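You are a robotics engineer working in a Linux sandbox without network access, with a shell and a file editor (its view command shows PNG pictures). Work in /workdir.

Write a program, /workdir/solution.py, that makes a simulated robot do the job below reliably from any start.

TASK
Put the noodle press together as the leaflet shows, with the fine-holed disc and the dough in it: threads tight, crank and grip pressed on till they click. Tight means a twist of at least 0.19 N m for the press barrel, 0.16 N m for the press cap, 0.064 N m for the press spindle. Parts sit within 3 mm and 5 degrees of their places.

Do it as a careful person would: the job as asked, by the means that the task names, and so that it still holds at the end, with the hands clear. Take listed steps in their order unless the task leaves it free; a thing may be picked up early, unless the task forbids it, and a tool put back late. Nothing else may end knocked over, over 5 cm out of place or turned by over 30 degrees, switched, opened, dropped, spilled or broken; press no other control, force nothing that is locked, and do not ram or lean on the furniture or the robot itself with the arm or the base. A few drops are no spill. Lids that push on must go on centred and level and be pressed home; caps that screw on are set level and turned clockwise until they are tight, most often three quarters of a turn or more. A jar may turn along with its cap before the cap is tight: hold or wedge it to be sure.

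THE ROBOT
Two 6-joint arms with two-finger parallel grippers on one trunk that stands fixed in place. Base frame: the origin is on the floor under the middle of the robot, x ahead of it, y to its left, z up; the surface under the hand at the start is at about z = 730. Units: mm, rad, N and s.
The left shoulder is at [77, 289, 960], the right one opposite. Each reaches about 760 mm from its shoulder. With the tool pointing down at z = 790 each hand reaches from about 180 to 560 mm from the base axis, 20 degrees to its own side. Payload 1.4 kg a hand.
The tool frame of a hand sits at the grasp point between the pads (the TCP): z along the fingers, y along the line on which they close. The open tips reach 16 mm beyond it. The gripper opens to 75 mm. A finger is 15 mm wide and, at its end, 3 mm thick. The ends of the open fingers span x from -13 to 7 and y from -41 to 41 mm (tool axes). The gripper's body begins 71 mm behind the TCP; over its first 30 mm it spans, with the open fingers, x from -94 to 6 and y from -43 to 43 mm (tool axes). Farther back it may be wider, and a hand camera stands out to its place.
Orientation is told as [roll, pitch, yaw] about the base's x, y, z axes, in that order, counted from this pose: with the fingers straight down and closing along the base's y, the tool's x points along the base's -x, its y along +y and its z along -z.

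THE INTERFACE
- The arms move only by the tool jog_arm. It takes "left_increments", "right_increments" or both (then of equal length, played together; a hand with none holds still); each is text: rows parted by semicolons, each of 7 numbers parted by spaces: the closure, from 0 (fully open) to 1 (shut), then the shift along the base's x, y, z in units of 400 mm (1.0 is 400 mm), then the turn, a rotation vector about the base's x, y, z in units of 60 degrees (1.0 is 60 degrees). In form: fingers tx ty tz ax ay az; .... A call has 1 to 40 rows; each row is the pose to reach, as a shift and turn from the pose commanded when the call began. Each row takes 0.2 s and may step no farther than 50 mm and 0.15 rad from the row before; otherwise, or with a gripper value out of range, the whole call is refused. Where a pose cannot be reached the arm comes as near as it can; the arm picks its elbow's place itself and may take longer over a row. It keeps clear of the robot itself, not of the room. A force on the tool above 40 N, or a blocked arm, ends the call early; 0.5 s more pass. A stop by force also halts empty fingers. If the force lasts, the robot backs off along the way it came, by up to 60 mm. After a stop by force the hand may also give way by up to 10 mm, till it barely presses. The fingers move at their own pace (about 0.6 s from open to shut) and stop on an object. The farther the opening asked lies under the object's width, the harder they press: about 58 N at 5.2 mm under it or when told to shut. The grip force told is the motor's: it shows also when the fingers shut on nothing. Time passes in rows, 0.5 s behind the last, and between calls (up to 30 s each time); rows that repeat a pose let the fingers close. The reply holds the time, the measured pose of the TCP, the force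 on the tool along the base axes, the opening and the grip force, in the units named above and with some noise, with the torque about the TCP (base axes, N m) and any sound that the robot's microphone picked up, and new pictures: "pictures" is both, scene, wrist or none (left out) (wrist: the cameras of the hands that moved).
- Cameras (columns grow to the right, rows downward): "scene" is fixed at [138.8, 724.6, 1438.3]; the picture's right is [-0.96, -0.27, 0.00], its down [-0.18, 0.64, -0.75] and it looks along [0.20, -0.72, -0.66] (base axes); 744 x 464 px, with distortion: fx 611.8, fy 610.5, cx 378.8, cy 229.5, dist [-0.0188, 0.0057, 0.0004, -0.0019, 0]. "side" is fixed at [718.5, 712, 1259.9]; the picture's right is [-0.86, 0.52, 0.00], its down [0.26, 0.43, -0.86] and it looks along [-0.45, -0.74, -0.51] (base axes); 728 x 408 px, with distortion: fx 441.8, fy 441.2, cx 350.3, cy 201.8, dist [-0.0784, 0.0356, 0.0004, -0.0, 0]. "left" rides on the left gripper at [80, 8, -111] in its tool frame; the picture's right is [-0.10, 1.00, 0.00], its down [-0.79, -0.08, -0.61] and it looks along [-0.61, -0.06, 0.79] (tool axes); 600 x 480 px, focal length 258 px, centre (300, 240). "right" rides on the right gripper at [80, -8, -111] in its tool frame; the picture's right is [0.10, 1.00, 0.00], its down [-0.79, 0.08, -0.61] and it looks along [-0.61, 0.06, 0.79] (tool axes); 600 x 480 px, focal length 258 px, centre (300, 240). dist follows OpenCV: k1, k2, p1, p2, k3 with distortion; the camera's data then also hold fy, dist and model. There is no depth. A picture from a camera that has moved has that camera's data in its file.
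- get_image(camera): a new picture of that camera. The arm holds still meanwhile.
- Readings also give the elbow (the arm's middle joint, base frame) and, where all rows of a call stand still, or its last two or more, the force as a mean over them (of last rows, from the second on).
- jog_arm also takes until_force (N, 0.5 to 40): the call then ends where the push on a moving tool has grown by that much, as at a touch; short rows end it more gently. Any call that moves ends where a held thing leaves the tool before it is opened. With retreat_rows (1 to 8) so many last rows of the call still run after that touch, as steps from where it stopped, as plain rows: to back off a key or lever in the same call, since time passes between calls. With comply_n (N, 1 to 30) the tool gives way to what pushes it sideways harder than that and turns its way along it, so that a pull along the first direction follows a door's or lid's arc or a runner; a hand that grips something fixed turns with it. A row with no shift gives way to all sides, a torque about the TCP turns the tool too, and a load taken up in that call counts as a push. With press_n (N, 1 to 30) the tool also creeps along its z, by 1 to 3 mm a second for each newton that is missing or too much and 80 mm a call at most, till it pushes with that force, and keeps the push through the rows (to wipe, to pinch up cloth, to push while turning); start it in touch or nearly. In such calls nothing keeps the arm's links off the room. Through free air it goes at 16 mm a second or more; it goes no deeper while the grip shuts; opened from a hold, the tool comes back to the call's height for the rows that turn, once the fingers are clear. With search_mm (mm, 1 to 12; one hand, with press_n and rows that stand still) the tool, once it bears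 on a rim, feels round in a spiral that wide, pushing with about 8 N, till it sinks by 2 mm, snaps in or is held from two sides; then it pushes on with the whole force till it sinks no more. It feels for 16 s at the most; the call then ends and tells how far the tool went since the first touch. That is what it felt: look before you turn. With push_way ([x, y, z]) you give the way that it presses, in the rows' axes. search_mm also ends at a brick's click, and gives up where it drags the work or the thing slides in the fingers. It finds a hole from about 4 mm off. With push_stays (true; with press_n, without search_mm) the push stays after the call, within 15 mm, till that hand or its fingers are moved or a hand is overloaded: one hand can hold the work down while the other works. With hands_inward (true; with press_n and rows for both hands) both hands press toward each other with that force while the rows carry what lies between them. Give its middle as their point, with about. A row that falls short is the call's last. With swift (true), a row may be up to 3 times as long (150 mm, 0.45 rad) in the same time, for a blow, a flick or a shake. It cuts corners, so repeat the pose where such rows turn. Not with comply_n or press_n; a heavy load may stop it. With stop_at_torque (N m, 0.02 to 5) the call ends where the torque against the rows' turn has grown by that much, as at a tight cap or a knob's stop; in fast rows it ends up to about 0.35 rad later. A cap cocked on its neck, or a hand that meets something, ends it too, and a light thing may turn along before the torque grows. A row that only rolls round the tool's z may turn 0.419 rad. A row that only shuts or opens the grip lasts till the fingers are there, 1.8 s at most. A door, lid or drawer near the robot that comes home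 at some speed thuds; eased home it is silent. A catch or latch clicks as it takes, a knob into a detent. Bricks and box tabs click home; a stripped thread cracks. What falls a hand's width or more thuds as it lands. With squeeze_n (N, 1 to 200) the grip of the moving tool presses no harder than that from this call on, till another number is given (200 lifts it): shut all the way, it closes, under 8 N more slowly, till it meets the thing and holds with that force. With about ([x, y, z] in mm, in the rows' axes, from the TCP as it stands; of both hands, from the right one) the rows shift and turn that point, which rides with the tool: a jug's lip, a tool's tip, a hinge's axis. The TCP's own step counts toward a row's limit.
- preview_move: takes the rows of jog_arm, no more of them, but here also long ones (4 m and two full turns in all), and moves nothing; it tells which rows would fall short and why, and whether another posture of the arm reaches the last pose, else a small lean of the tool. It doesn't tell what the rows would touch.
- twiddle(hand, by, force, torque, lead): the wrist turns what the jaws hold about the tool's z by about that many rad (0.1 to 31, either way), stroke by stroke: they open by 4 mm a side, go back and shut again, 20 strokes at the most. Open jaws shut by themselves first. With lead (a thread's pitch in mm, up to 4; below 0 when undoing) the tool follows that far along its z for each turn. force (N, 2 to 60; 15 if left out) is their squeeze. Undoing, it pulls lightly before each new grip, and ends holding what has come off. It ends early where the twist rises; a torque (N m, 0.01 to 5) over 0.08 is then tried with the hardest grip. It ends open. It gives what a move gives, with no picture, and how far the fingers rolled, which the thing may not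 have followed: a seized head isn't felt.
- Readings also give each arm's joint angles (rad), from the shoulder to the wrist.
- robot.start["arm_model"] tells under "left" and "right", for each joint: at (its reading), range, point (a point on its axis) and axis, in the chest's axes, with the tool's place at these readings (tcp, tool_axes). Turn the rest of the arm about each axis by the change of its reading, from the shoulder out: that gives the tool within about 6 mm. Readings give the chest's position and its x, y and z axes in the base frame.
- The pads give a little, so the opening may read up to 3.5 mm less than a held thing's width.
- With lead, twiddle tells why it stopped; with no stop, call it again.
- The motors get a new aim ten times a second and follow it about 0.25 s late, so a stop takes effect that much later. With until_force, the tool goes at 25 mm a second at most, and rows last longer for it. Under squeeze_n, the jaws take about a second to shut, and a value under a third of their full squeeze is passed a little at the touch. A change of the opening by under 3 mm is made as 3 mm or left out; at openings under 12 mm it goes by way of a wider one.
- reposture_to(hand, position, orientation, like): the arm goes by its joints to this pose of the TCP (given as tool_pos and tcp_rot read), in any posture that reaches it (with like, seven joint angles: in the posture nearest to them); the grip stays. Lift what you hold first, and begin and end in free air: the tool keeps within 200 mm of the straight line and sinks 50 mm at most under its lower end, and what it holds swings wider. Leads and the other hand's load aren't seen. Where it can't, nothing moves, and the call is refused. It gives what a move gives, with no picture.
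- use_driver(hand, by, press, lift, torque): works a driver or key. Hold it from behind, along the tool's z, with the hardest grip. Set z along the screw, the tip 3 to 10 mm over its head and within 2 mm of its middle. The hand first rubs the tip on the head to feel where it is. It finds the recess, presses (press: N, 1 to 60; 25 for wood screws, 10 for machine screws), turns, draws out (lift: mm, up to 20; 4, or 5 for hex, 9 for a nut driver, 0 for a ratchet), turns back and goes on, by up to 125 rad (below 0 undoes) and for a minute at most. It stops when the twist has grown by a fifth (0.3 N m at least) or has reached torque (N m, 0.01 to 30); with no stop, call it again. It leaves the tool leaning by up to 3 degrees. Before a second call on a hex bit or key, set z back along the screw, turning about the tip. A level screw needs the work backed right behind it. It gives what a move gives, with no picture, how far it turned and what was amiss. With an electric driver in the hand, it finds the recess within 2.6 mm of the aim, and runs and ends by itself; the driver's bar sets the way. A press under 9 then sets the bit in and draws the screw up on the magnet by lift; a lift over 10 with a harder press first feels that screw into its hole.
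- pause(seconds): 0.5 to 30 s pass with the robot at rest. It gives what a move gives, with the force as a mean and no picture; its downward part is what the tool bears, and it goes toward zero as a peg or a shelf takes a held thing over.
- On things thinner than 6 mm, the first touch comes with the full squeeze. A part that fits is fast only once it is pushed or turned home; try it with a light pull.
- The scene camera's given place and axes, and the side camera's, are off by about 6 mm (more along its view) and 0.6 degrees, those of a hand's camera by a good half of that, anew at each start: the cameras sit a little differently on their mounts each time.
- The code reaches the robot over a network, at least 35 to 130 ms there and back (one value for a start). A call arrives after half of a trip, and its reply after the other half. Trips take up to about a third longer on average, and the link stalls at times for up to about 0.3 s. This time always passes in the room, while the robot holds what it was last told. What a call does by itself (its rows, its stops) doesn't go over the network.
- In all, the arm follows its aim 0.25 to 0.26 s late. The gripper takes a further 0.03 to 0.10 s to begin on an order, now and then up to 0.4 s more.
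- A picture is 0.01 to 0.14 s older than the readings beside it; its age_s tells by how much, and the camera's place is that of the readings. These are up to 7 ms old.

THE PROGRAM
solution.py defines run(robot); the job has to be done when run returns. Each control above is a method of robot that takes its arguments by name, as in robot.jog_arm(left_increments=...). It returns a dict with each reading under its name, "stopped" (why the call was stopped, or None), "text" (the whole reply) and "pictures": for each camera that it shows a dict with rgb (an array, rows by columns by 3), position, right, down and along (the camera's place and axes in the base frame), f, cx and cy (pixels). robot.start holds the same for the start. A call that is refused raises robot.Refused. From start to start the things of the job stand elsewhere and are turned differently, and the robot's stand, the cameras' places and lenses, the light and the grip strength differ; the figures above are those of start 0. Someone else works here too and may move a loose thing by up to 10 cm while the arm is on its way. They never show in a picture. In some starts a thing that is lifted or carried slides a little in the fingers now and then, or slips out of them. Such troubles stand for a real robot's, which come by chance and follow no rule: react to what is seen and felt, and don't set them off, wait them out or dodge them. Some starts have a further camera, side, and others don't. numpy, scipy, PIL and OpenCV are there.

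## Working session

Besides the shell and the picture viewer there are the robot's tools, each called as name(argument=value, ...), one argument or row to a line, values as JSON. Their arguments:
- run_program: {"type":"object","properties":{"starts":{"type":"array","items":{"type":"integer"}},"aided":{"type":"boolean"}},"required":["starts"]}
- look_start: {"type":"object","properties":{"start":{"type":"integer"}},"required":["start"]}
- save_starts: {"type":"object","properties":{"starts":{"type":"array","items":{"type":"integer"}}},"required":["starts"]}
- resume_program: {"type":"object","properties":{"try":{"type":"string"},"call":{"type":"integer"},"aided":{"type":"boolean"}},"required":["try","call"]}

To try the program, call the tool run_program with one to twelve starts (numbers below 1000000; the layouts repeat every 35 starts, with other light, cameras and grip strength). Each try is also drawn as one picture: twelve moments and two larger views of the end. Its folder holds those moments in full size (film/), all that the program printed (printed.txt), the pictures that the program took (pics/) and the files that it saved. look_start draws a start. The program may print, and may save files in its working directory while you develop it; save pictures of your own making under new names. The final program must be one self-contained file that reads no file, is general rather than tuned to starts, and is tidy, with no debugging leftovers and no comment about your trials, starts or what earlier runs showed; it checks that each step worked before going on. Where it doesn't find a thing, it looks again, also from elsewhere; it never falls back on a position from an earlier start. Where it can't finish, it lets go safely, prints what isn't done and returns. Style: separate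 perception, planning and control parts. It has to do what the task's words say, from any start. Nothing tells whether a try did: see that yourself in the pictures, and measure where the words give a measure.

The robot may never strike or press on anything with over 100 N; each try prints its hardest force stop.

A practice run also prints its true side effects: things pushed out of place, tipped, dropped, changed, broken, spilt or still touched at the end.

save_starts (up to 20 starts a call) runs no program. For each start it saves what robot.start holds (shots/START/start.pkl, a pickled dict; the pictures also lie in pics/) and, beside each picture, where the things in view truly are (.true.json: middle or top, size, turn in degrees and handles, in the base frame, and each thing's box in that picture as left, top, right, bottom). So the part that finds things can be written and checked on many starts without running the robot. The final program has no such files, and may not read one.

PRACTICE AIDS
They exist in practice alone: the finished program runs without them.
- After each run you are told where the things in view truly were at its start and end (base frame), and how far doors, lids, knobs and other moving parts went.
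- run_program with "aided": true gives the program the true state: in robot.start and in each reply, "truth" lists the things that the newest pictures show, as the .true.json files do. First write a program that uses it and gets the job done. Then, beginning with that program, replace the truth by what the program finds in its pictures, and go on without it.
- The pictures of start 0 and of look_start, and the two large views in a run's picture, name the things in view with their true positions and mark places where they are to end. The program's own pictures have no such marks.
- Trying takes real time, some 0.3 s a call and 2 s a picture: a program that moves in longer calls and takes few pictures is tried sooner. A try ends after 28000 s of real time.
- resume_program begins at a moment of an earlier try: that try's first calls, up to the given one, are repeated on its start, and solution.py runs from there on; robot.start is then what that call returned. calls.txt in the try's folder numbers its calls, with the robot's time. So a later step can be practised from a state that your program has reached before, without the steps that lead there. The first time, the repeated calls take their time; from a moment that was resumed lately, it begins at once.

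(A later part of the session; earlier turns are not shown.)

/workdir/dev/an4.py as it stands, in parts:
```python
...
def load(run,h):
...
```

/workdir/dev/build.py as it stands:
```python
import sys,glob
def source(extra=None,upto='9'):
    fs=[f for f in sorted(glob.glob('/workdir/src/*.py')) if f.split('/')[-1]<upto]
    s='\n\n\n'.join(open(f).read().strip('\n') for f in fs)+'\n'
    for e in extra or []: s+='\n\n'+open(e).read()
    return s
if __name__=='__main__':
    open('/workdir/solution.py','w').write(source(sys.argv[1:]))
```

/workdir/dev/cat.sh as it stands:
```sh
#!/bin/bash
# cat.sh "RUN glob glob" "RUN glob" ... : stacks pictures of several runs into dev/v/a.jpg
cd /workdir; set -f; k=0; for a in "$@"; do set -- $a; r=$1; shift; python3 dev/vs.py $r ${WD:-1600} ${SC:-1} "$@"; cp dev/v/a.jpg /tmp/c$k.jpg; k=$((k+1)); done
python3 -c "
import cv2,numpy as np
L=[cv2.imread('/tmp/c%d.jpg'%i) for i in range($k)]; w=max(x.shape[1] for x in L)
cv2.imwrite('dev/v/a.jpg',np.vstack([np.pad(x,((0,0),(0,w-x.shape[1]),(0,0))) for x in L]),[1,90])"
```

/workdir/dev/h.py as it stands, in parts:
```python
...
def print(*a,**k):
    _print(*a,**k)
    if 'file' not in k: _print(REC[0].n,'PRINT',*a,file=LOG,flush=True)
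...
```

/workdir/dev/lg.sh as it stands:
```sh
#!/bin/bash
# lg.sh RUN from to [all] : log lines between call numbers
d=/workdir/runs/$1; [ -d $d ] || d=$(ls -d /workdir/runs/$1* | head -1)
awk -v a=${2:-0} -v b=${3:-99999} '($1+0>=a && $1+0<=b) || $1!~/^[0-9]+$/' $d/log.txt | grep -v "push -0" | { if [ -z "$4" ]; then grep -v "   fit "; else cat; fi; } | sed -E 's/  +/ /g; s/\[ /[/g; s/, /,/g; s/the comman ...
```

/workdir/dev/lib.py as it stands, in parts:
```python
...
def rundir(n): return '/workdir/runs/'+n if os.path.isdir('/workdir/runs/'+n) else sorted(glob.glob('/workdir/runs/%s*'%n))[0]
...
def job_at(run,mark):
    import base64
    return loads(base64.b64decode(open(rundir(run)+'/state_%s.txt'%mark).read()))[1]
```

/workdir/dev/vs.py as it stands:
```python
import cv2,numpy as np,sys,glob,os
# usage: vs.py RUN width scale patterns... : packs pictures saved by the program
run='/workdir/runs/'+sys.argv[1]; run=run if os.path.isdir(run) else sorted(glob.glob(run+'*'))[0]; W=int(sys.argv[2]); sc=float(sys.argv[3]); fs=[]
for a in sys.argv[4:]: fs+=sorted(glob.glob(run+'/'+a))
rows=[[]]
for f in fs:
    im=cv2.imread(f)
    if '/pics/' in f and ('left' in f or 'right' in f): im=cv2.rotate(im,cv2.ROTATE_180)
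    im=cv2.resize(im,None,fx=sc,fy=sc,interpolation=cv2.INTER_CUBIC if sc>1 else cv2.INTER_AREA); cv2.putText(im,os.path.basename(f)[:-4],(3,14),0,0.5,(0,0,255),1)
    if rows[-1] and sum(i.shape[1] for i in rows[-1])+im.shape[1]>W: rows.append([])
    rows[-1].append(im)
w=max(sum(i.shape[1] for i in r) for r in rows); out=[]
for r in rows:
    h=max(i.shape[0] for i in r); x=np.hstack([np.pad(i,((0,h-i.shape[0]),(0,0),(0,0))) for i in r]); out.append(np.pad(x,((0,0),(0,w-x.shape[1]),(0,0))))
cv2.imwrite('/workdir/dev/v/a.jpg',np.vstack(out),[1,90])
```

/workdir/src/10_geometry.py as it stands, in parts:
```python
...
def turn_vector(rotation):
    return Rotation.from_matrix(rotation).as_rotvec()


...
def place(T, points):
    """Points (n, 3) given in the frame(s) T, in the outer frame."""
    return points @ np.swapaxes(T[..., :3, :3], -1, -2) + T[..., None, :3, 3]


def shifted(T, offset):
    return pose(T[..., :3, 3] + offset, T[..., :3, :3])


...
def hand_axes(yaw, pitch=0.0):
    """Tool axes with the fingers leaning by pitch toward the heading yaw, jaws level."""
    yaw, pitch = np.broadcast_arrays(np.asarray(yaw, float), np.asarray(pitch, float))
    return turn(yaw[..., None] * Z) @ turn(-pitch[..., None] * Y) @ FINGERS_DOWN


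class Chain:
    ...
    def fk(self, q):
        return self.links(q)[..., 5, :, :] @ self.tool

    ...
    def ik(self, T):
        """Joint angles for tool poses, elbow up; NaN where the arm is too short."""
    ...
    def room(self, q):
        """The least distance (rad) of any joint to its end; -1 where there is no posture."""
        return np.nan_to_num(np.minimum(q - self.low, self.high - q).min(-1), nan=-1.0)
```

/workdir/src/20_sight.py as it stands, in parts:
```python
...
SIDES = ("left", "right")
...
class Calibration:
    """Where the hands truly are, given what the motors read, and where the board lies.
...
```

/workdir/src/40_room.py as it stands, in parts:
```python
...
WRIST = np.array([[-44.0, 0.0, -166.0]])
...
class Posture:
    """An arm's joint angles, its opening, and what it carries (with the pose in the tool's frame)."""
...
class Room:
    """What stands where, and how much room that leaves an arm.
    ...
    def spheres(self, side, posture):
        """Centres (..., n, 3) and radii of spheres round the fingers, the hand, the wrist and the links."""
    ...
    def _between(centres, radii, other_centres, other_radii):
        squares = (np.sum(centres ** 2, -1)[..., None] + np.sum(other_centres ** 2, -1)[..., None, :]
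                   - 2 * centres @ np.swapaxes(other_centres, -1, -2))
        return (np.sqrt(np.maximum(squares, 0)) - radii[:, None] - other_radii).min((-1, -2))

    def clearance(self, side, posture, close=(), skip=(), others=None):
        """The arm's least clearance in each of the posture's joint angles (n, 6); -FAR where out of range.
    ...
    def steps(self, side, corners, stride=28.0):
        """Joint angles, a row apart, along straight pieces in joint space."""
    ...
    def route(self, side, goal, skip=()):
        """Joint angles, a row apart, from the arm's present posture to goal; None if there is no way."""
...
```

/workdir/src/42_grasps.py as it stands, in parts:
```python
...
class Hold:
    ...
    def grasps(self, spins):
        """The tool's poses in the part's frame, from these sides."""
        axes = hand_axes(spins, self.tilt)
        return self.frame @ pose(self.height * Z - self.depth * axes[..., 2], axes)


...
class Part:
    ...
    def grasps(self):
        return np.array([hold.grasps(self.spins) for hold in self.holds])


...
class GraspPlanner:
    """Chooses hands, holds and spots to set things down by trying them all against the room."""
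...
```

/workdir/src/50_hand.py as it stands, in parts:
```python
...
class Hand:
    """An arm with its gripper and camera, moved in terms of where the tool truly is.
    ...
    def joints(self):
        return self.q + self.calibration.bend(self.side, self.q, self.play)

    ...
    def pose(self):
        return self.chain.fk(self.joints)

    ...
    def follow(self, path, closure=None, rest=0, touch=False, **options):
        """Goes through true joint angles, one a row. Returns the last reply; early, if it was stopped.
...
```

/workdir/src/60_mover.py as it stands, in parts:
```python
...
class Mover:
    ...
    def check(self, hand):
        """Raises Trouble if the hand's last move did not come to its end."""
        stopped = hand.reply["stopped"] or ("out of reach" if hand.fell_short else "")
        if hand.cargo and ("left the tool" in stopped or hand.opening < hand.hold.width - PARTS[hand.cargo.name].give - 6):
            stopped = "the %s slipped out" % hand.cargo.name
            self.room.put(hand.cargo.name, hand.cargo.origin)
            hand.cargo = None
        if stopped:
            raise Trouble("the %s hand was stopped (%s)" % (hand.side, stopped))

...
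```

View /workdir/dev/v/a.jpg

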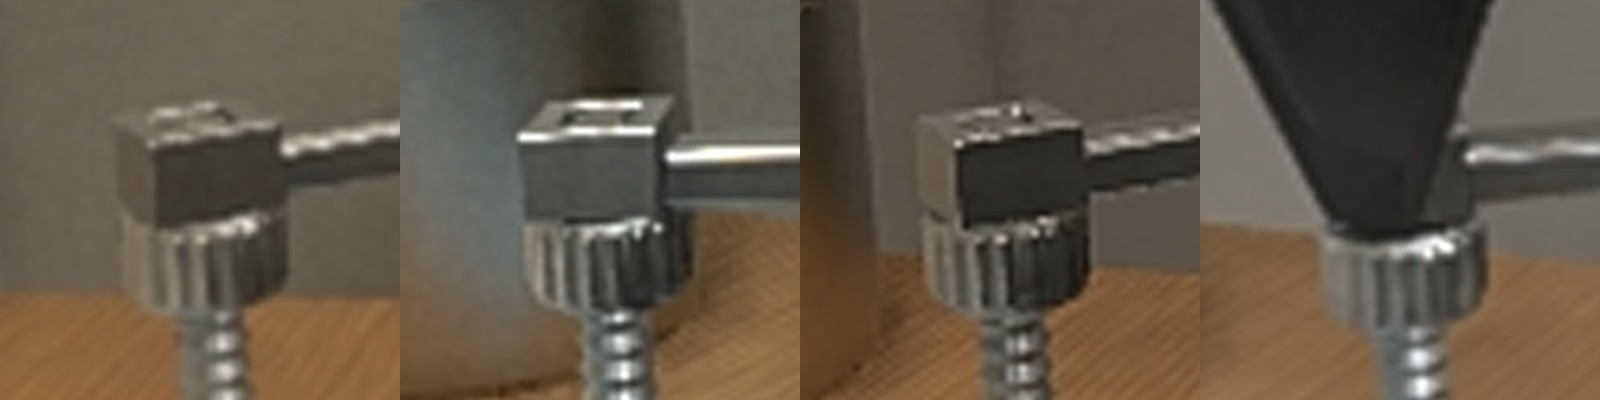

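```bash
cd /workdir; echo picks; cat runs/0{2,3}*/log.txt | grep -E "^[0-9]+ picked" | sed -E 's/.*\] ([a-z]+) \[[-0-9, ]+\] y.*/\1/' | cut -c1-12 | sort | uniq -c | sort -rn | head -12; grep -E "PRINT.*(slipped|left the tool)" runs/0{2,3}*/log.txt | sed -E 's/runs\///; s/\/log.txt//; s/PRINT Trouble with the//; s/hand was stopped//' | cut -c1-110; W=220 dev/lg.sh 033_start19 100 195 all | grep -E "off|PRINT|picked|plan|fit barrel" | cut -c1-200 | tail -24; ls runs/033_start19/v1[0-9]*
```

```text
picks
     43 barrel
     30 ring
     27 disc
     18 dough
     17 piston
     14 grip
     12 cap
     10 spindle
      6 crank
024_start4:51  disc: the right  (stopped in row 4 (right hand): the held thing left the tool; the commanded po
026_start4:161  barrel: the left  (stopped in row 4 (left hand): the held thing left the tool; the commanded p
027_start22:53  disc: the right  (stopped in row 1 (right hand): the held thing left the tool; the commanded p
027_start22:172  barrel: the right  (stopped in row 7 (right hand): the held thing left the tool; the commande
028_start0:445  crank: the right  (stopped in row 4 (right hand): the held thing left the tool; the commanded 
033_start1:469  cap: the right  (stopped in row 7 (right hand): the held thing left the tool; the commanded po
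033_start19:643  cap: the right  (stopped in row 10 (right hand): the held thing left the tool; the commanded 
033_start22:302  piston: the right  (the piston slipped out).
033_start22:726  crank: the right  (the crank slipped out).
033_start4:355 PRINT While freeing the hands: the left  (the piston slipped out).
033_start4:408  piston: the left  (the piston slipped out).
101 plan barrel [('right',-35,50,[284,-179,757],1)]
103 fit barrel [4.6 -11.8 -1.7] [0. -0. -4.] m 0.30 s 1.00
103 fit barrel [-19. 24.9 -0.7] [-0.2 0.2 7.4] m 0.70 s 0.93
103 plan barrel [('right',-35,50,[284,-179,757],1)]
105 fit barrel [5.1 -7.6 2.6] [-0.1 0.1 -7.6] m 0.83 s 1.00
111 fit barrel [3.5 -0.2 -2.2] [-0.2 4.3 -0.1] m 0.70 s 1.00
111 picked right pos [424.6 -246.4 782.9] F [0.3 0. -6. ] T [-0.08 -0.05 0.04] w 49.0 gf 56.9 barrel [464,-209,774] y126 t82 [732,817]
116 fit barrel [-1.7 0.3 2.7] [0.1 0.1 0. ] m 0.88 s 1.00
116 off [-7.7 -15.5 29. ] [-0.3 4.1 18. ] F [-3.4 -1. -2.1] barrel [307,-179,847] y-13 t4 [789,904]; ring [283,-129,751] y-80 t0 [742,761]
121 fit barrel [0.2 -0. -0.1] [0. 0.3 0. ] m 0.78 s 1.00
123 fit barrel [0.2 -0. -0.2] [0.1 0.2 0. ] m 0.77 s 1.00
123 PRINT Trouble with the barrel: the barrel or the press is not to be seen.
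129 fit barrel [2.4 -0.5 -2.8] [0.7 1.9 0.4] m 0.56 s 1.00
175 plan barrel [('right',-35,50,[283,-183,757],1)]
177 fit barrel [0.7 -1.3 0.7] [0. -0. -0.2] m 0.75 s 1.00
182 fit barrel [1.6 -0.2 -3.6] [-0.1 0.6 -0.1] m 0.66 s 1.00
182 picked right pos [434.2 -246.8 780.8] F [2.2 -0.8 -7.2] T [-0.06 -0.01 0.07] w 49.0 gf 57.9 barrel [472,-209,776] y126 t86 [739,812]
187 fit barrel [-0.8 0.2 1.7] [-0.1 -0.1 -0.1] m 0.87 s 1.00
187 off [-10.7 -12.2 28.4] [-0.9 3.7 17.7] F [-1.6 0.1 -2.7] barrel [304,-183,843] y-36 t4 [786,900]; ring [283,-129,751] y-80 t0 [742,761]
191 fit barrel [-0.4 0. 0.5] [0. 0.1 0. ] m 0.79 s 1.00
193 fit barrel [-0.2 0. 0.4] [0. 0.2 0. ] m 0.78 s 1.00
193 PRINT Trouble with the barrel: the barrel or the press is not to be seen.
runs/033_start19/v101_disc_ring.jpg
runs/033_start19/v101_ring.jpg
runs/033_start19/v103_barrel.jpg
runs/033_start19/v105_barrel.jpg
runs/033_start19/v111_barrel.jpg
runs/033_start19/v116_barrel_ring.jpg
runs/033_start19/v116_ring.jpg
runs/033_start19/v121_barrel_ring.jpg
runs/033_start19/v123_barrel_ring.jpg
runs/033_start19/v123_ring.jpg
runs/033_start19/v129_barrel.jpg
runs/033_start19/v177_barrel.jpg
runs/033_start19/v182_barrel.jpg
runs/033_start19/v187_barrel_ring.jpg
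runs/033_start19/v187_ring.jpg
runs/033_start19/v191_barrel_ring.jpg
runs/033_start19/v193_barrel_ring.jpg
runs/033_start19/v193_ring.jpg
runs/033_start19/v199_barrel.jpg
```

```bash
cd /workdir; W=220 dev/lg.sh 033_start19 116 123 all | grep "fit ring"; dev/cat.sh "033_start19 v116_barrel_ring.jpg v121_barrel_ring.jpg v123_barrel_ring.jpg v123_ring.jpg"
```

```text
116 fit ring [-3.5 -2.1 1.5] [-0. 0.1 0.1] m 0.86 s 0.82
116 fit ring [0.6 -3.2 2.1] [-1.5 2.3 0.5] m 0.45 s 0.94
116 fit ring [0.1 0. 1.2] [0. 0.2 -0. ] m 0.55 s 1.00
121 fit ring [0.5 -0. -0.7] [-0. 0. 0.1] m 0.48 s 0.76
123 fit ring [0.7 0.1 -1.6] [-0. 0.2 -0.2] m 0.86 s 0.38
123 fit ring [0.7 -3.9 5.7] [0.4 0.8 0.1] m 0.47 s 0.91
123 fit ring [-0.1 -0. 0.2] [-0. -0. 0.1] m 0.49 s 0.78
```

View /workdir/dev/v/a.jpg

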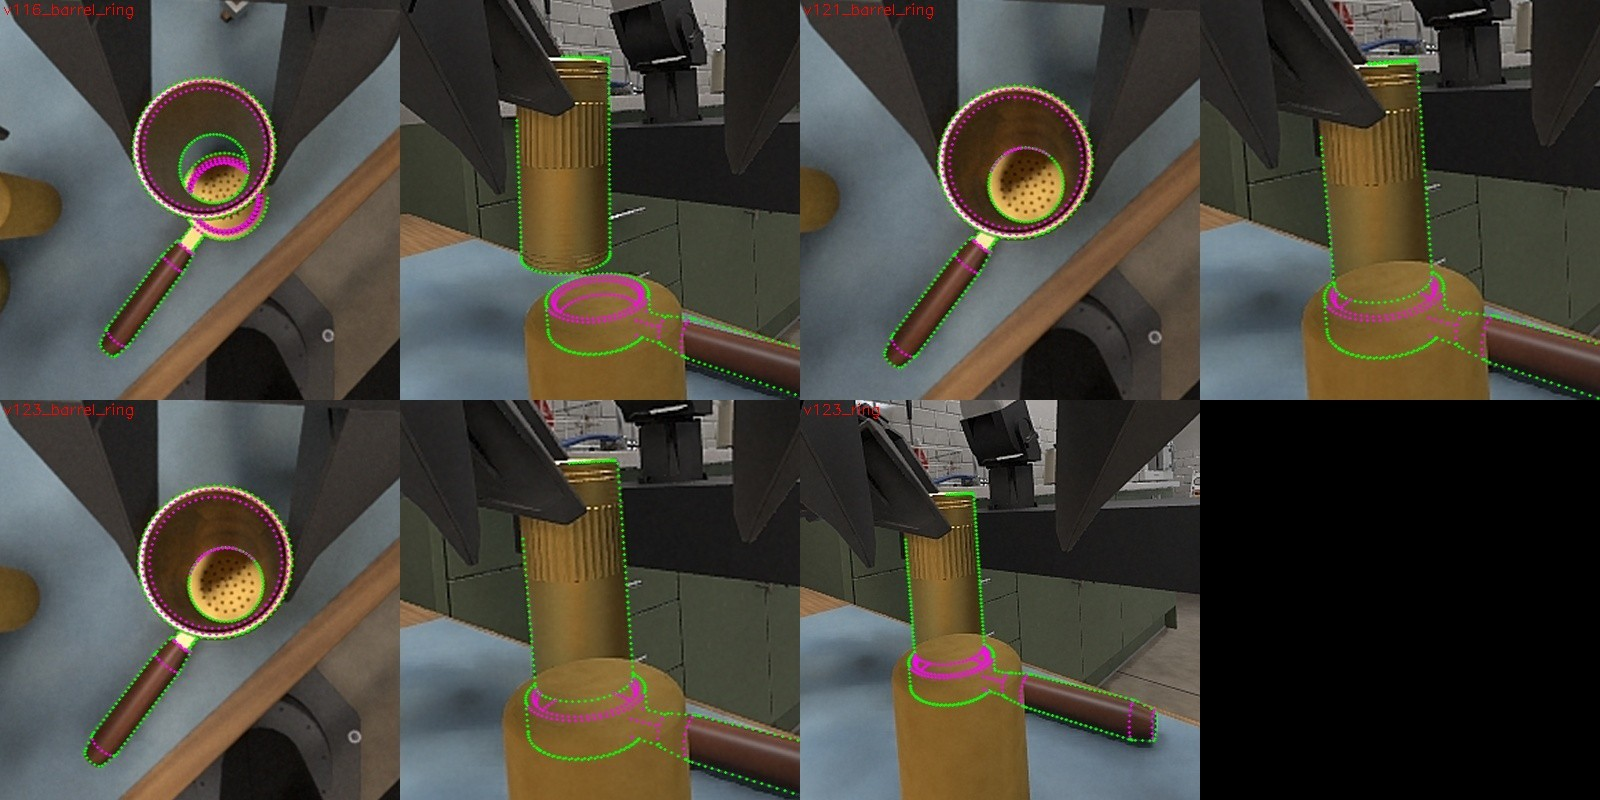

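```bash
cd /workdir/dev; W=200 ./lg.sh 033_start19 436 452 | tail -4; cat > q.py <<'E'
from lib import *
for r in ['033_start4','033_start19']:
    j=job_at(r,'piston_over'); m=j.mover; room=j.room
    room.postures={s:h.posture for s,h in m.hands.items()}
    L=m.hands['left']; room.postures['left'].q=L.chain.ik(shifted(L.pose,-11*Z))
    for s,h in m.hands.items(): print(s,h.pose[:3,3].round(),h.pose[:3,2].round(2),h.joints.round(2),h.cargo is not None)
    goal=j.grasps.parked['right'].q; print('goal',goal.round(2))
    now=room.postures['right']; path=room.steps('right',[now.q,goal],28)
    print(room.clearance('right',Posture(np.vstack([now.q,path]))).round())
    for k in range(3):
        t=time.time(); p=room.route('right',goal); print(p is not None and len(p),time.time()-t)
E
OMP_NUM_THREADS=1 python3 q.py; cat > probe.py <<'E'
def run(robot):
    cal=Calibration(robot.start); cal.board=np.array([370,-70,0.]); room=Room(cal); gp=GraspPlanner(room); room.postures=dict(gp.parked)
    hands={s:Hand(robot,s,cal) for s in SIDES}; rng=np.random.default_rng(robot.start['left_tool_pos'][0].__hash__()%1000); out=[]
    for s,h in hands.items(): h.follow(room.steps(s,[h.joints,gp.parked[s].q],36))
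    f=open('probe.txt','w')
    for k in range(220):
        s=SIDES[k%2]; h=hands[s]
        while True:
            T=pose(rng.uniform([100,-380,880],[330,380,1180]),hand_axes(rng.uniform(-2,2),rng.uniform(-0.2,1.4))); q=h.chain.ik(T)
            if not np.isfinite(q).all() or room.clearance(s,Posture(q[None]))[0]<0: continue
            if place(T,WRIST)[0,0]<130: break
        Q=np.linspace(h.q,q,41)[1:]; C=h.chain.fk(Q); start=h.chain.fk(h.q+h.lead)
        rows=np.c_[np.zeros(40),(C[:,:3,3]-start[:3,3])/400,turn_vector(C[:,:3,:3]@start[:3,:3].T)/np.radians(60)]
        try: r=robot.preview_move(**{s+'_increments':';'.join(' '.join('%.6f'%v for v in row) for row in rows)}); text=r['text']
        except robot.Refused as e: text='REFUSED '+str(e)
        out.append((s,Q,text)); f.write(text+'\n--\n'); f.flush()
    pickle.dump(({k:v for k,v in robot.start.items() if k!='truth'},out),open('probe.pkl','wb'))
E
cd ..; python3 dev/build.py dev/debug.py dev/probe.py
```

```text
447 MARK piston_over t 885 wall 1033
450 off [0.2 -0.3 -8.5] [-0.4 -0.2 -134.4] F [0.9 -0.6 1. ] piston [294,-180,862] y-96 t1 [849,874]; barrel [294,-181,804] y36 t0 [749,859]
450 enter True left pos [284.3 -191.1 880.7] F [0.9 -0.6 1. ] T [0.08 0.05 -0.08] w 14.8 gf 26.8
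450 PRINT Trouble with the piston: there is no free way for the right hand.
left [293. -99. 956.] [ 0.39 -0.66 -0.64] [1.04 0.17 1.95 0.14 1.57 0.01] False
right [ 350. -188.  891.] [ 0.03  0.02 -1.  ] [ 0.37  0.33  1.79  0.98  1.56 -0.08] True
goal [-0.51 -0.18  1.95  1.27  1.57 -0.01]
[19. 27. 37. 76. 70. 63. 57. 51. 46. 40. 35.]
10 0.007949352264404297
10 0.007913589477539062
10 0.007474422454833984
left [ 284. -191.  895.] [ 0.42 -0.31 -0.86] [1.19 0.82 1.05 0.8  1.85 0.5 ] True
right [ 223. -268.  961.] [ 0.38  0.66 -0.64] [-0.44 -0.62  2.43  1.24  0.7  -1.45] False
goal [-0.51 -0.18  1.95  1.26  1.57 -0.01]
[10. 16.  8.  2. -2. -3. -1.  4. 12. 22. 34. 39. 35. 33. 32. 33. 35.]
25 0.10024452209472656
31 0.16635918617248535
31 0.47788548469543457
```

run_program(
  starts=[0],
  aided=true,
)

```text
start 0: the program ran to its end; ended at 19 s after 222 calls; force stops 0; side effects: none; picture: runs/034_start0/film.png
truly, at the start (base frame, mm): fine-holed disc middle [279.0, 185.0, 753.0], turned -90.0 degrees; dough roll middle [495.0, 226.0, 783.0], turned -161.0 degrees; press piston middle [384.0, 268.0, 754.0], turned 86.0 degrees; press barrel middle [290.0, 0.0, 767.0], turned 54.0 degrees; press cap middle [209.0, -92.0, 757.0], turned 25.0 degrees; press spindle middle [459.0, -360.0, 801.0], turned -90.0 degrees; press crank middle [349.0, -365.0, 764.0], turned -90.0 degrees; wooden crank grip middle [472.0, -31.0, 753.0], turned 129.0 degrees; star disc middle [279.0, 100.0, 753.0], turned -90.0 degrees; blue parts board middle [369.0, -70.0, 753.0], turned -90.0 degrees; press ring middle [409.0, -40.0, 751.0], turned -90.0 degrees; ribbon disc middle [279.0, 270.0, 753.0], turned -90.0 degrees; noodle press leaflet middle [701.0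, 155.0, 863.0], turned -88.0 degrees
truly, at the end (base frame, mm): fine-holed disc middle [279.0, 185.0, 753.0], turned -90.0 degrees; dough roll middle [495.0, 226.0, 783.0], turned -161.0 degrees; press piston middle [384.0, 268.0, 754.0], turned 86.0 degrees; press barrel middle [290.0, 0.0, 767.0], turned 54.0 degrees; press cap middle [209.0, -92.0, 757.0], turned 25.0 degrees; press spindle middle [459.0, -360.0, 801.0], turned -90.0 degrees; press crank middle [349.0, -365.0, 764.0], turned -90.0 degrees; wooden crank grip middle [472.0, -31.0, 753.0], turned 129.0 degrees; ribbon disc middle [279.0, 270.0, 753.0], turned -90.0 degrees; star disc middle [279.0, 100.0, 753.0], turned -90.0 degrees; blue parts board middle [369.0, -70.0, 753.0], turned -90.0 degrees
```

```bash
cd /workdir; head -c 1500 runs/034_start0/probe.txt; grep -c "robot's body" runs/034_start0/probe.txt
```

```text
every row is in reach
--
every row is in reach
--
every row is in reach
--
every row is in reach
--
every row is in reach
--
every row is in reach
--
every row is in reach
--
every row is in reach
--
every row is in reach
--
every row is in reach
--
every row is in reach
--
every row is in reach
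--
every row is in reach
--
every row is in reach
--
every row is in reach
--
every row is in reach
--
every row is in reach
--
every row is in reach
--
every row is in reach
--
every row is in reach
--
every row is in reach
--
every row is in reach
--
every row is in reach
--
every row is in reach
--
every row is in reach
--
every row is in reach
--
every row is in reach
--
every row is in reach
--
every row is in reach
--
every row is in reach
--
every row is in reach
--
every row is in reach
--
every row is in reach
--
every row is in reach
--
every row is in reach
--
every row is in reach
--
every row is in reach
--
every row is in reach
--
every row is in reach
--
every row is in reach
--
every row is in reach
--
every row is in reach
--
every row is in reach
--
every row is in reach
--
every row is in reach
--
every row is in reach
--
every row is in reach
--
every row is in reach
--
every row is in reach
--
every row is in reach
--
every row is in reach
--
right hand would fall short: row 40 (row 40: the arm would meet the robot's body; short by 7.0 mm and 0.017 rad; no clear posture reaches the last pose from here; it does with the tool turned by [-0.157, 0.209, 0.0] rad about7
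```

```bash
cd /workdir/dev; grep -v "^--\|every row" ../runs/034_start0/probe.txt | cut -c1-140 | head -14; cat > q.py <<'E'
from lib import *
import re
start,out=pickle.load(open(rundir('034')+'/probe.pkl','rb'))
cal=Calibration(start); room=Room(cal)
free=[];bad=[]
for s,Q,t in out:
    m=re.search(r'row (\d+): the arm would meet the robot.s body',t)
    first=re.search(r'rows? (\d+)',t)
    n=int(first.group(1))-1 if 'fall short' in t else 40
    if n: c,r,_=room.spheres(s,Posture(Q[:n])); free.append(c)
    if m:
        c,r,T=room.spheres(s,Posture(Q[n])); k=np.argmin(np.hypot(c[:,0],c[:,1])-r); print(s,n,Q[n].round(2),'tcp',T[:3,3].round(),'wrist',place(T,WRIST)[0].round(),'nearest',k,c[k].round(),r[k])
free=np.concatenate(free); d=np.hypot(free[...,0],free[...,1])-r
for z in range(850,1350,50):
    k=(free[...,2]>z)&(free[...,2]<z+50); print(z,d[k].min().round() if k.any() else None,end='; ')
E
OMP_NUM_THREADS=1 python3 q.py
```

```text
right hand would fall short: row 40 (row 40: the arm would meet the robot's body; short by 7.0 mm and 0.017 rad; no clear posture reaches th
right hand would fall short: row 21, 22, 23, 24, 25, 26, 27, 28, 29, 30, 31, 32, 33, 34, 35, 36, 37, 38, 39, 40 (row 21: the arm would meet 
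right hand would fall short: row 40 (row 40: the arm would meet the robot's body; short by 11.0 mm and 0.035 rad; no clear posture reaches t
left hand would fall short: row 40 (row 40: the arm would meet the robot's body; short by 14.0 mm and 0.052 rad; no clear posture reaches th
left hand would fall short: row 39, 40 (row 39: the arm would meet the robot's body; short by 12.0 mm and 0.035 rad; no clear posture reache
left hand would fall short: row 38, 39, 40 (row 38: the arm would meet the robot's body; short by 14.0 mm and 0.035 rad; no clear posture re
right hand would fall short: row 39, 40 (row 39: the arm would meet the robot's body; short by 10.0 mm and 0.035 rad; no clear posture reach
right 39 [ 1.73 -0.04  1.98  0.52  2.48  0.77] tcp [ 113.   75. 1017.] wrist [  12.    2. 1135.] nearest 59 [  -2.   -8. 1145.] 37.0
right 20 [ 0.01 -0.83  2.49  0.7   1.66  0.01] tcp [ 271. -311.  973.] wrist [ 186. -298. 1122.] nearest 70 [   2. -301. 1031.] 50.0
right 39 [ 1.77 -0.21  2.    0.84  2.51  0.96] tcp [ 112.   10. 1036.] wrist [  10.  -52. 1160.] nearest 63 [  -1.    2. 1191.] 42.0
left 39 [1.76 0.06 2.13 0.76 2.84 1.37] tcp [149. -14. 968.] wrist [   7.   22. 1058.] nearest 64 [  10.   35. 1131.] 50.0
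left 38 [1.71 0.4  0.87 1.39 2.78 1.02] tcp [ 147. -112. 1174.] wrist [  10.  -69. 1268.] nearest 65 [  23.   29. 1295.] 50.0
left 37 [1.7  0.16 1.49 1.21 2.73 1.2 ] tcp [ 150.  -59. 1087.] wrist [  17.  -28. 1191.] nearest 64 [  19.   -7. 1262.] 50.0
right 38 [ 1.76 -0.11  1.44  1.3   2.53  0.95] tcp [ 118.    7. 1152.] wrist [  12.  -52. 1273.] nearest 63 [   1.    2. 1304.] 42.0
850 29.0; 900 -19.0; 950 6.0; 1000 -1.0; 1050 -13.0; 1100 -21.0; 1150 -25.0; 1200 -30.0; 1250 -26.0; 1300 -23.0; 
```

```bash
cd /workdir/dev; grep -B9 -A0 "would meet the robot" ../runs/033_start1/texts.txt | grep -E "right_joint|right_elbow"; cat >> q.py <<'E'
print()
P=[]
for s,Q,t in out:
    first=re.search(r'rows? (\d+)',t); n=int(first.group(1))-1 if 'fall short' in t else 40
    P+=[(s=='right',*q) for q in Q[:n] if q[1]<-0.75]
P=np.array(P); print(len(P))
for k in np.argsort(P[:,2])[:200:8]: print(P[k].round(2))
s,Q,t=[o for o in out if 'row 21' in o[2]][0]; print(t); print(Q[[18,19,20,30,39]].round(2))
E
OMP_NUM_THREADS=1 python3 q.py | tail -36
```

```text
right_joint angles: [1.393, -0.749, 0.0, 2.431, 0.976, 2.471, 0.944]
right_elbow: [31.8, -457.0, 1153.0]
left 38 [1.71 0.4  0.87 1.39 2.78 1.02] tcp [ 147. -112. 1174.] wrist [  10.  -69. 1268.] nearest 65 [  23.   29. 1295.] 50.0
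left 37 [1.7  0.16 1.49 1.21 2.73 1.2 ] tcp [ 150.  -59. 1087.] wrist [  17.  -28. 1191.] nearest 64 [  19.   -7. 1262.] 50.0
right 38 [ 1.76 -0.11  1.44  1.3   2.53  0.95] tcp [ 118.    7. 1152.] wrist [  12.  -52. 1273.] nearest 63 [   1.    2. 1304.] 42.0
850 29.0; 900 -19.0; 950 6.0; 1000 -1.0; 1050 -13.0; 1100 -21.0; 1150 -25.0; 1200 -30.0; 1250 -26.0; 1300 -23.0; 
211
[ 1.    0.87 -1.1   2.74  0.19  1.4  -0.04]
[ 1.    0.73 -1.01  2.66  0.3   1.42 -0.04]
[ 1.    1.45 -0.96  2.65  0.23  2.32  0.24]
[ 1.    1.06 -0.94  2.57  0.36  1.06 -0.2 ]
[ 1.    1.02 -0.92  2.55  0.38  1.08 -0.19]
[ 1.    1.3  -0.91  2.6   0.31  2.27  0.22]
[ 1.    0.56 -0.89  2.56  0.43  1.44 -0.04]
[ 1.    1.19 -0.88  2.13  0.74  2.47  0.31]
[ 1.    1.46 -0.87  2.32  1.08  2.06  0.57]
[ 0.   -0.33 -0.87  2.05  1.29  1.85  0.32]
[ 1.    1.41 -0.86  2.31  1.08  2.05  0.55]
[ 1.    1.15 -0.85  2.55  0.38  2.21  0.2 ]
[ 0.    0.62 -0.84  2.49  0.43  1.74  0.03]
[ 0.   -0.34 -0.83  2.05  1.29  1.84  0.3 ]
[ 0.    0.39 -0.82  1.89  1.11  1.7   0.08]
[ 1.    1.39 -0.82  2.28  0.71  2.46  0.33]
[ 1.    1.05 -0.81  2.51  0.44  2.17  0.19]
[ 1.    1.46 -0.8   2.51  0.33  1.86  0.12]
[ 1.    0.68 -0.79  1.87  1.07  1.36 -0.13]
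[ 1.    1.01 -0.79  2.49  0.46  2.15  0.18]
[ 0.    0.96 -0.78  2.14  0.98  1.27 -0.28]
[ 0.    0.65 -0.78  2.25  1.23  1.05 -0.73]
[ 0.    0.5  -0.77  2.43  0.51  1.73  0.03]
[ 1.    1.35 -0.77  2.35  0.58  2.57  0.46]
[ 0.    0.59 -0.76  1.91  1.34  1.84  0.34]
right hand would fall short: row 21, 22, 23, 24, 25, 26, 27, 28, 29, 30, 31, 32, 33, 34, 35, 36, 37, 38, 39, 40 (row 21: the arm would meet the robot's body; short by 3.0 mm and 0.017 rad; another posture of the arm reaches the last pose)
[[-0.04 -0.77  2.44  0.76  1.65  0.01]
 [-0.01 -0.8   2.47  0.73  1.65  0.01]
 [ 0.01 -0.83  2.49  0.7   1.66  0.01]
 [ 0.26 -1.14  2.75  0.43  1.7   0.02]
 [ 0.49 -1.42  2.98  0.19  1.73  0.03]]
```

```bash
cd /workdir/dev; cat > q.py <<'E'
from lib import *
import re
start,out=pickle.load(open(rundir('034')+'/probe.pkl','rb'))
cal=Calibration(start); room=Room(cal)
def terms(s,Q):
    c,r,T=room.spheres(s,Posture(Q)); coarse=np.r_[1,15:25,25,39:len(r)]; hand,links=coarse[:-8],coarse[-4:]
    b=room.chains[s].base
    return np.c_[room._between(c[:,hand],r[hand],c[:,links],r[links]),room._between(c[:,hand],r[hand],b+np.outer([-50,20],Z),np.full(2,70.)),room._between(c[:,-8:-4],r[-8:-4],b+np.outer([-50,20],Z),np.full(2,70.)),(np.hypot(c[...,0]+120,c[...,1])-r).min(1)]
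print(room.chains['right'].points.round())
F=[]
for s,Q,t in out:
    first=re.search(r'rows? (\d+)',t); n=int(first.group(1))-1 if 'fall short' in t else 40
    if n: F.append(terms(s,Q[:n]))
    if "robot's body" in t: print('bad',terms(s,Q[n:n+1]).round())
print('bad',terms('right',np.array([[1.393,-0.749,2.431,0.976,2.471,0.944]])).round())
print(np.percentile(np.vstack(F),[0,0.3,1,3],axis=0).round())
E
OMP_NUM_THREADS=1 python3 q.py | tail -36
```

```text
[[  60. -300.  919.]
 [  77. -290.  960.]
 [ 128. -262. 1218.]
 [ 347. -139. 1203.]
 [ 383. -119. 1130.]
 [ 349. -138. 1094.]]
bad [[193. 198. 164.  81.]]
bad [[ -4.  -9. 105. 252.]]
bad [[150. 155. 160.  77.]]
bad [[170. 177. 159.  76.]]
bad [[170. 312. 203.  89.]]
bad [[182. 237. 184.  85.]]
bad [[156. 210. 182.  79.]]
bad [[ 35.  19. 115. 202.]]
[[ -3.  -5.  29.  79.]
 [ 11.  10.  71. 106.]
 [ 17.  18.  95. 130.]
 [ 24.  32. 117. 156.]]
```

```bash
cd /workdir; W=220 dev/lg.sh 033_start22 720 726 all | cut -c1-150; W=220 dev/lg.sh 033_start22 562 570 all | cut -c1-150; dev/cat.sh "033_start22 v72*  v565* v566*"; grep -A16 "^--- 725 " runs/033_start22/texts.txt | grep -E "^---|right_tool_pos|right_grip|right_ft|right_tcp" | tr '\n' ' '
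```

```text
720 stock missing {'spare disc 1': ([368,154,748],1.64),'spare disc 2': ([365,326,746],1.63),'grip': ([447,-194,752],1.66),'crank': ([445,-305,758],1.
720 plan crank [('right',20,19,[328,-190,968],1)]
722 fit crank [0.1 -0.2 0.9] [0.1 -0. 0.2] m 0.76 s 1.00
726 PRINT Trouble with the crank: the right hand was stopped (the crank slipped out).
726 ENOUGH
726 END wall 1833
562 fit ring [0.1 -0.4 0.5] [0. -0.1 0.7] m 0.79 s 0.88
562 fit ring [2.4 2.4 -2.2] [0.3 -0.1 -0.4] m 0.80 s 0.56
562 fit spindle [-0.2 0.3 -0.2] [0.2 0.1 -0. ] m 0.73 s 0.88
562 fit ring [0.1 -0.1 0. ] [0. 0. -0.] m 0.83 s 0.83
562 inspect spindle (array([-0.2,0.3,-0.2]),array([0.2,0.1,0. ]),'yaw 30.4') spindle [334,-193,916] y-62 t0 [857,976]; ring [348,-145,751] y-107 t0 [7
562 MARK crank t 1179 wall 1531
562 plan crank [('right',20,19,[328,-190,968],1)]
565 fit crank [0.6 1. 0.7] [0.2 -0.2 0.1] m 0.78 s 1.00
570 fit crank [-2.6 -0.1 0.8] [0.1 -1.3 -0.6] m 0.71 s 1.00
570 picked right pos [445.4 -287.1 795.6] F [2.1 -0.2 -2. ] T [0.06 -0.06 0.04] w 17.9 gf 50.7 crank [450,-316,795] y-89 t0 [781,809]
--- 725 jog_arm {'right_increments': '6 rows, last 1.000000 0.000000 0.000000 0.000000 0.000000 0.000000 0.000000', 'pictures': 'none', 'squeeze_n': 200} right_tool_pos: [447.4, -288.1, 766.6] right_tcp_rot: [-0.016, -0.389, 1.515] right_ft_force: [0.9, -1.4, 2.4] right_grip_width: 17.9 
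```

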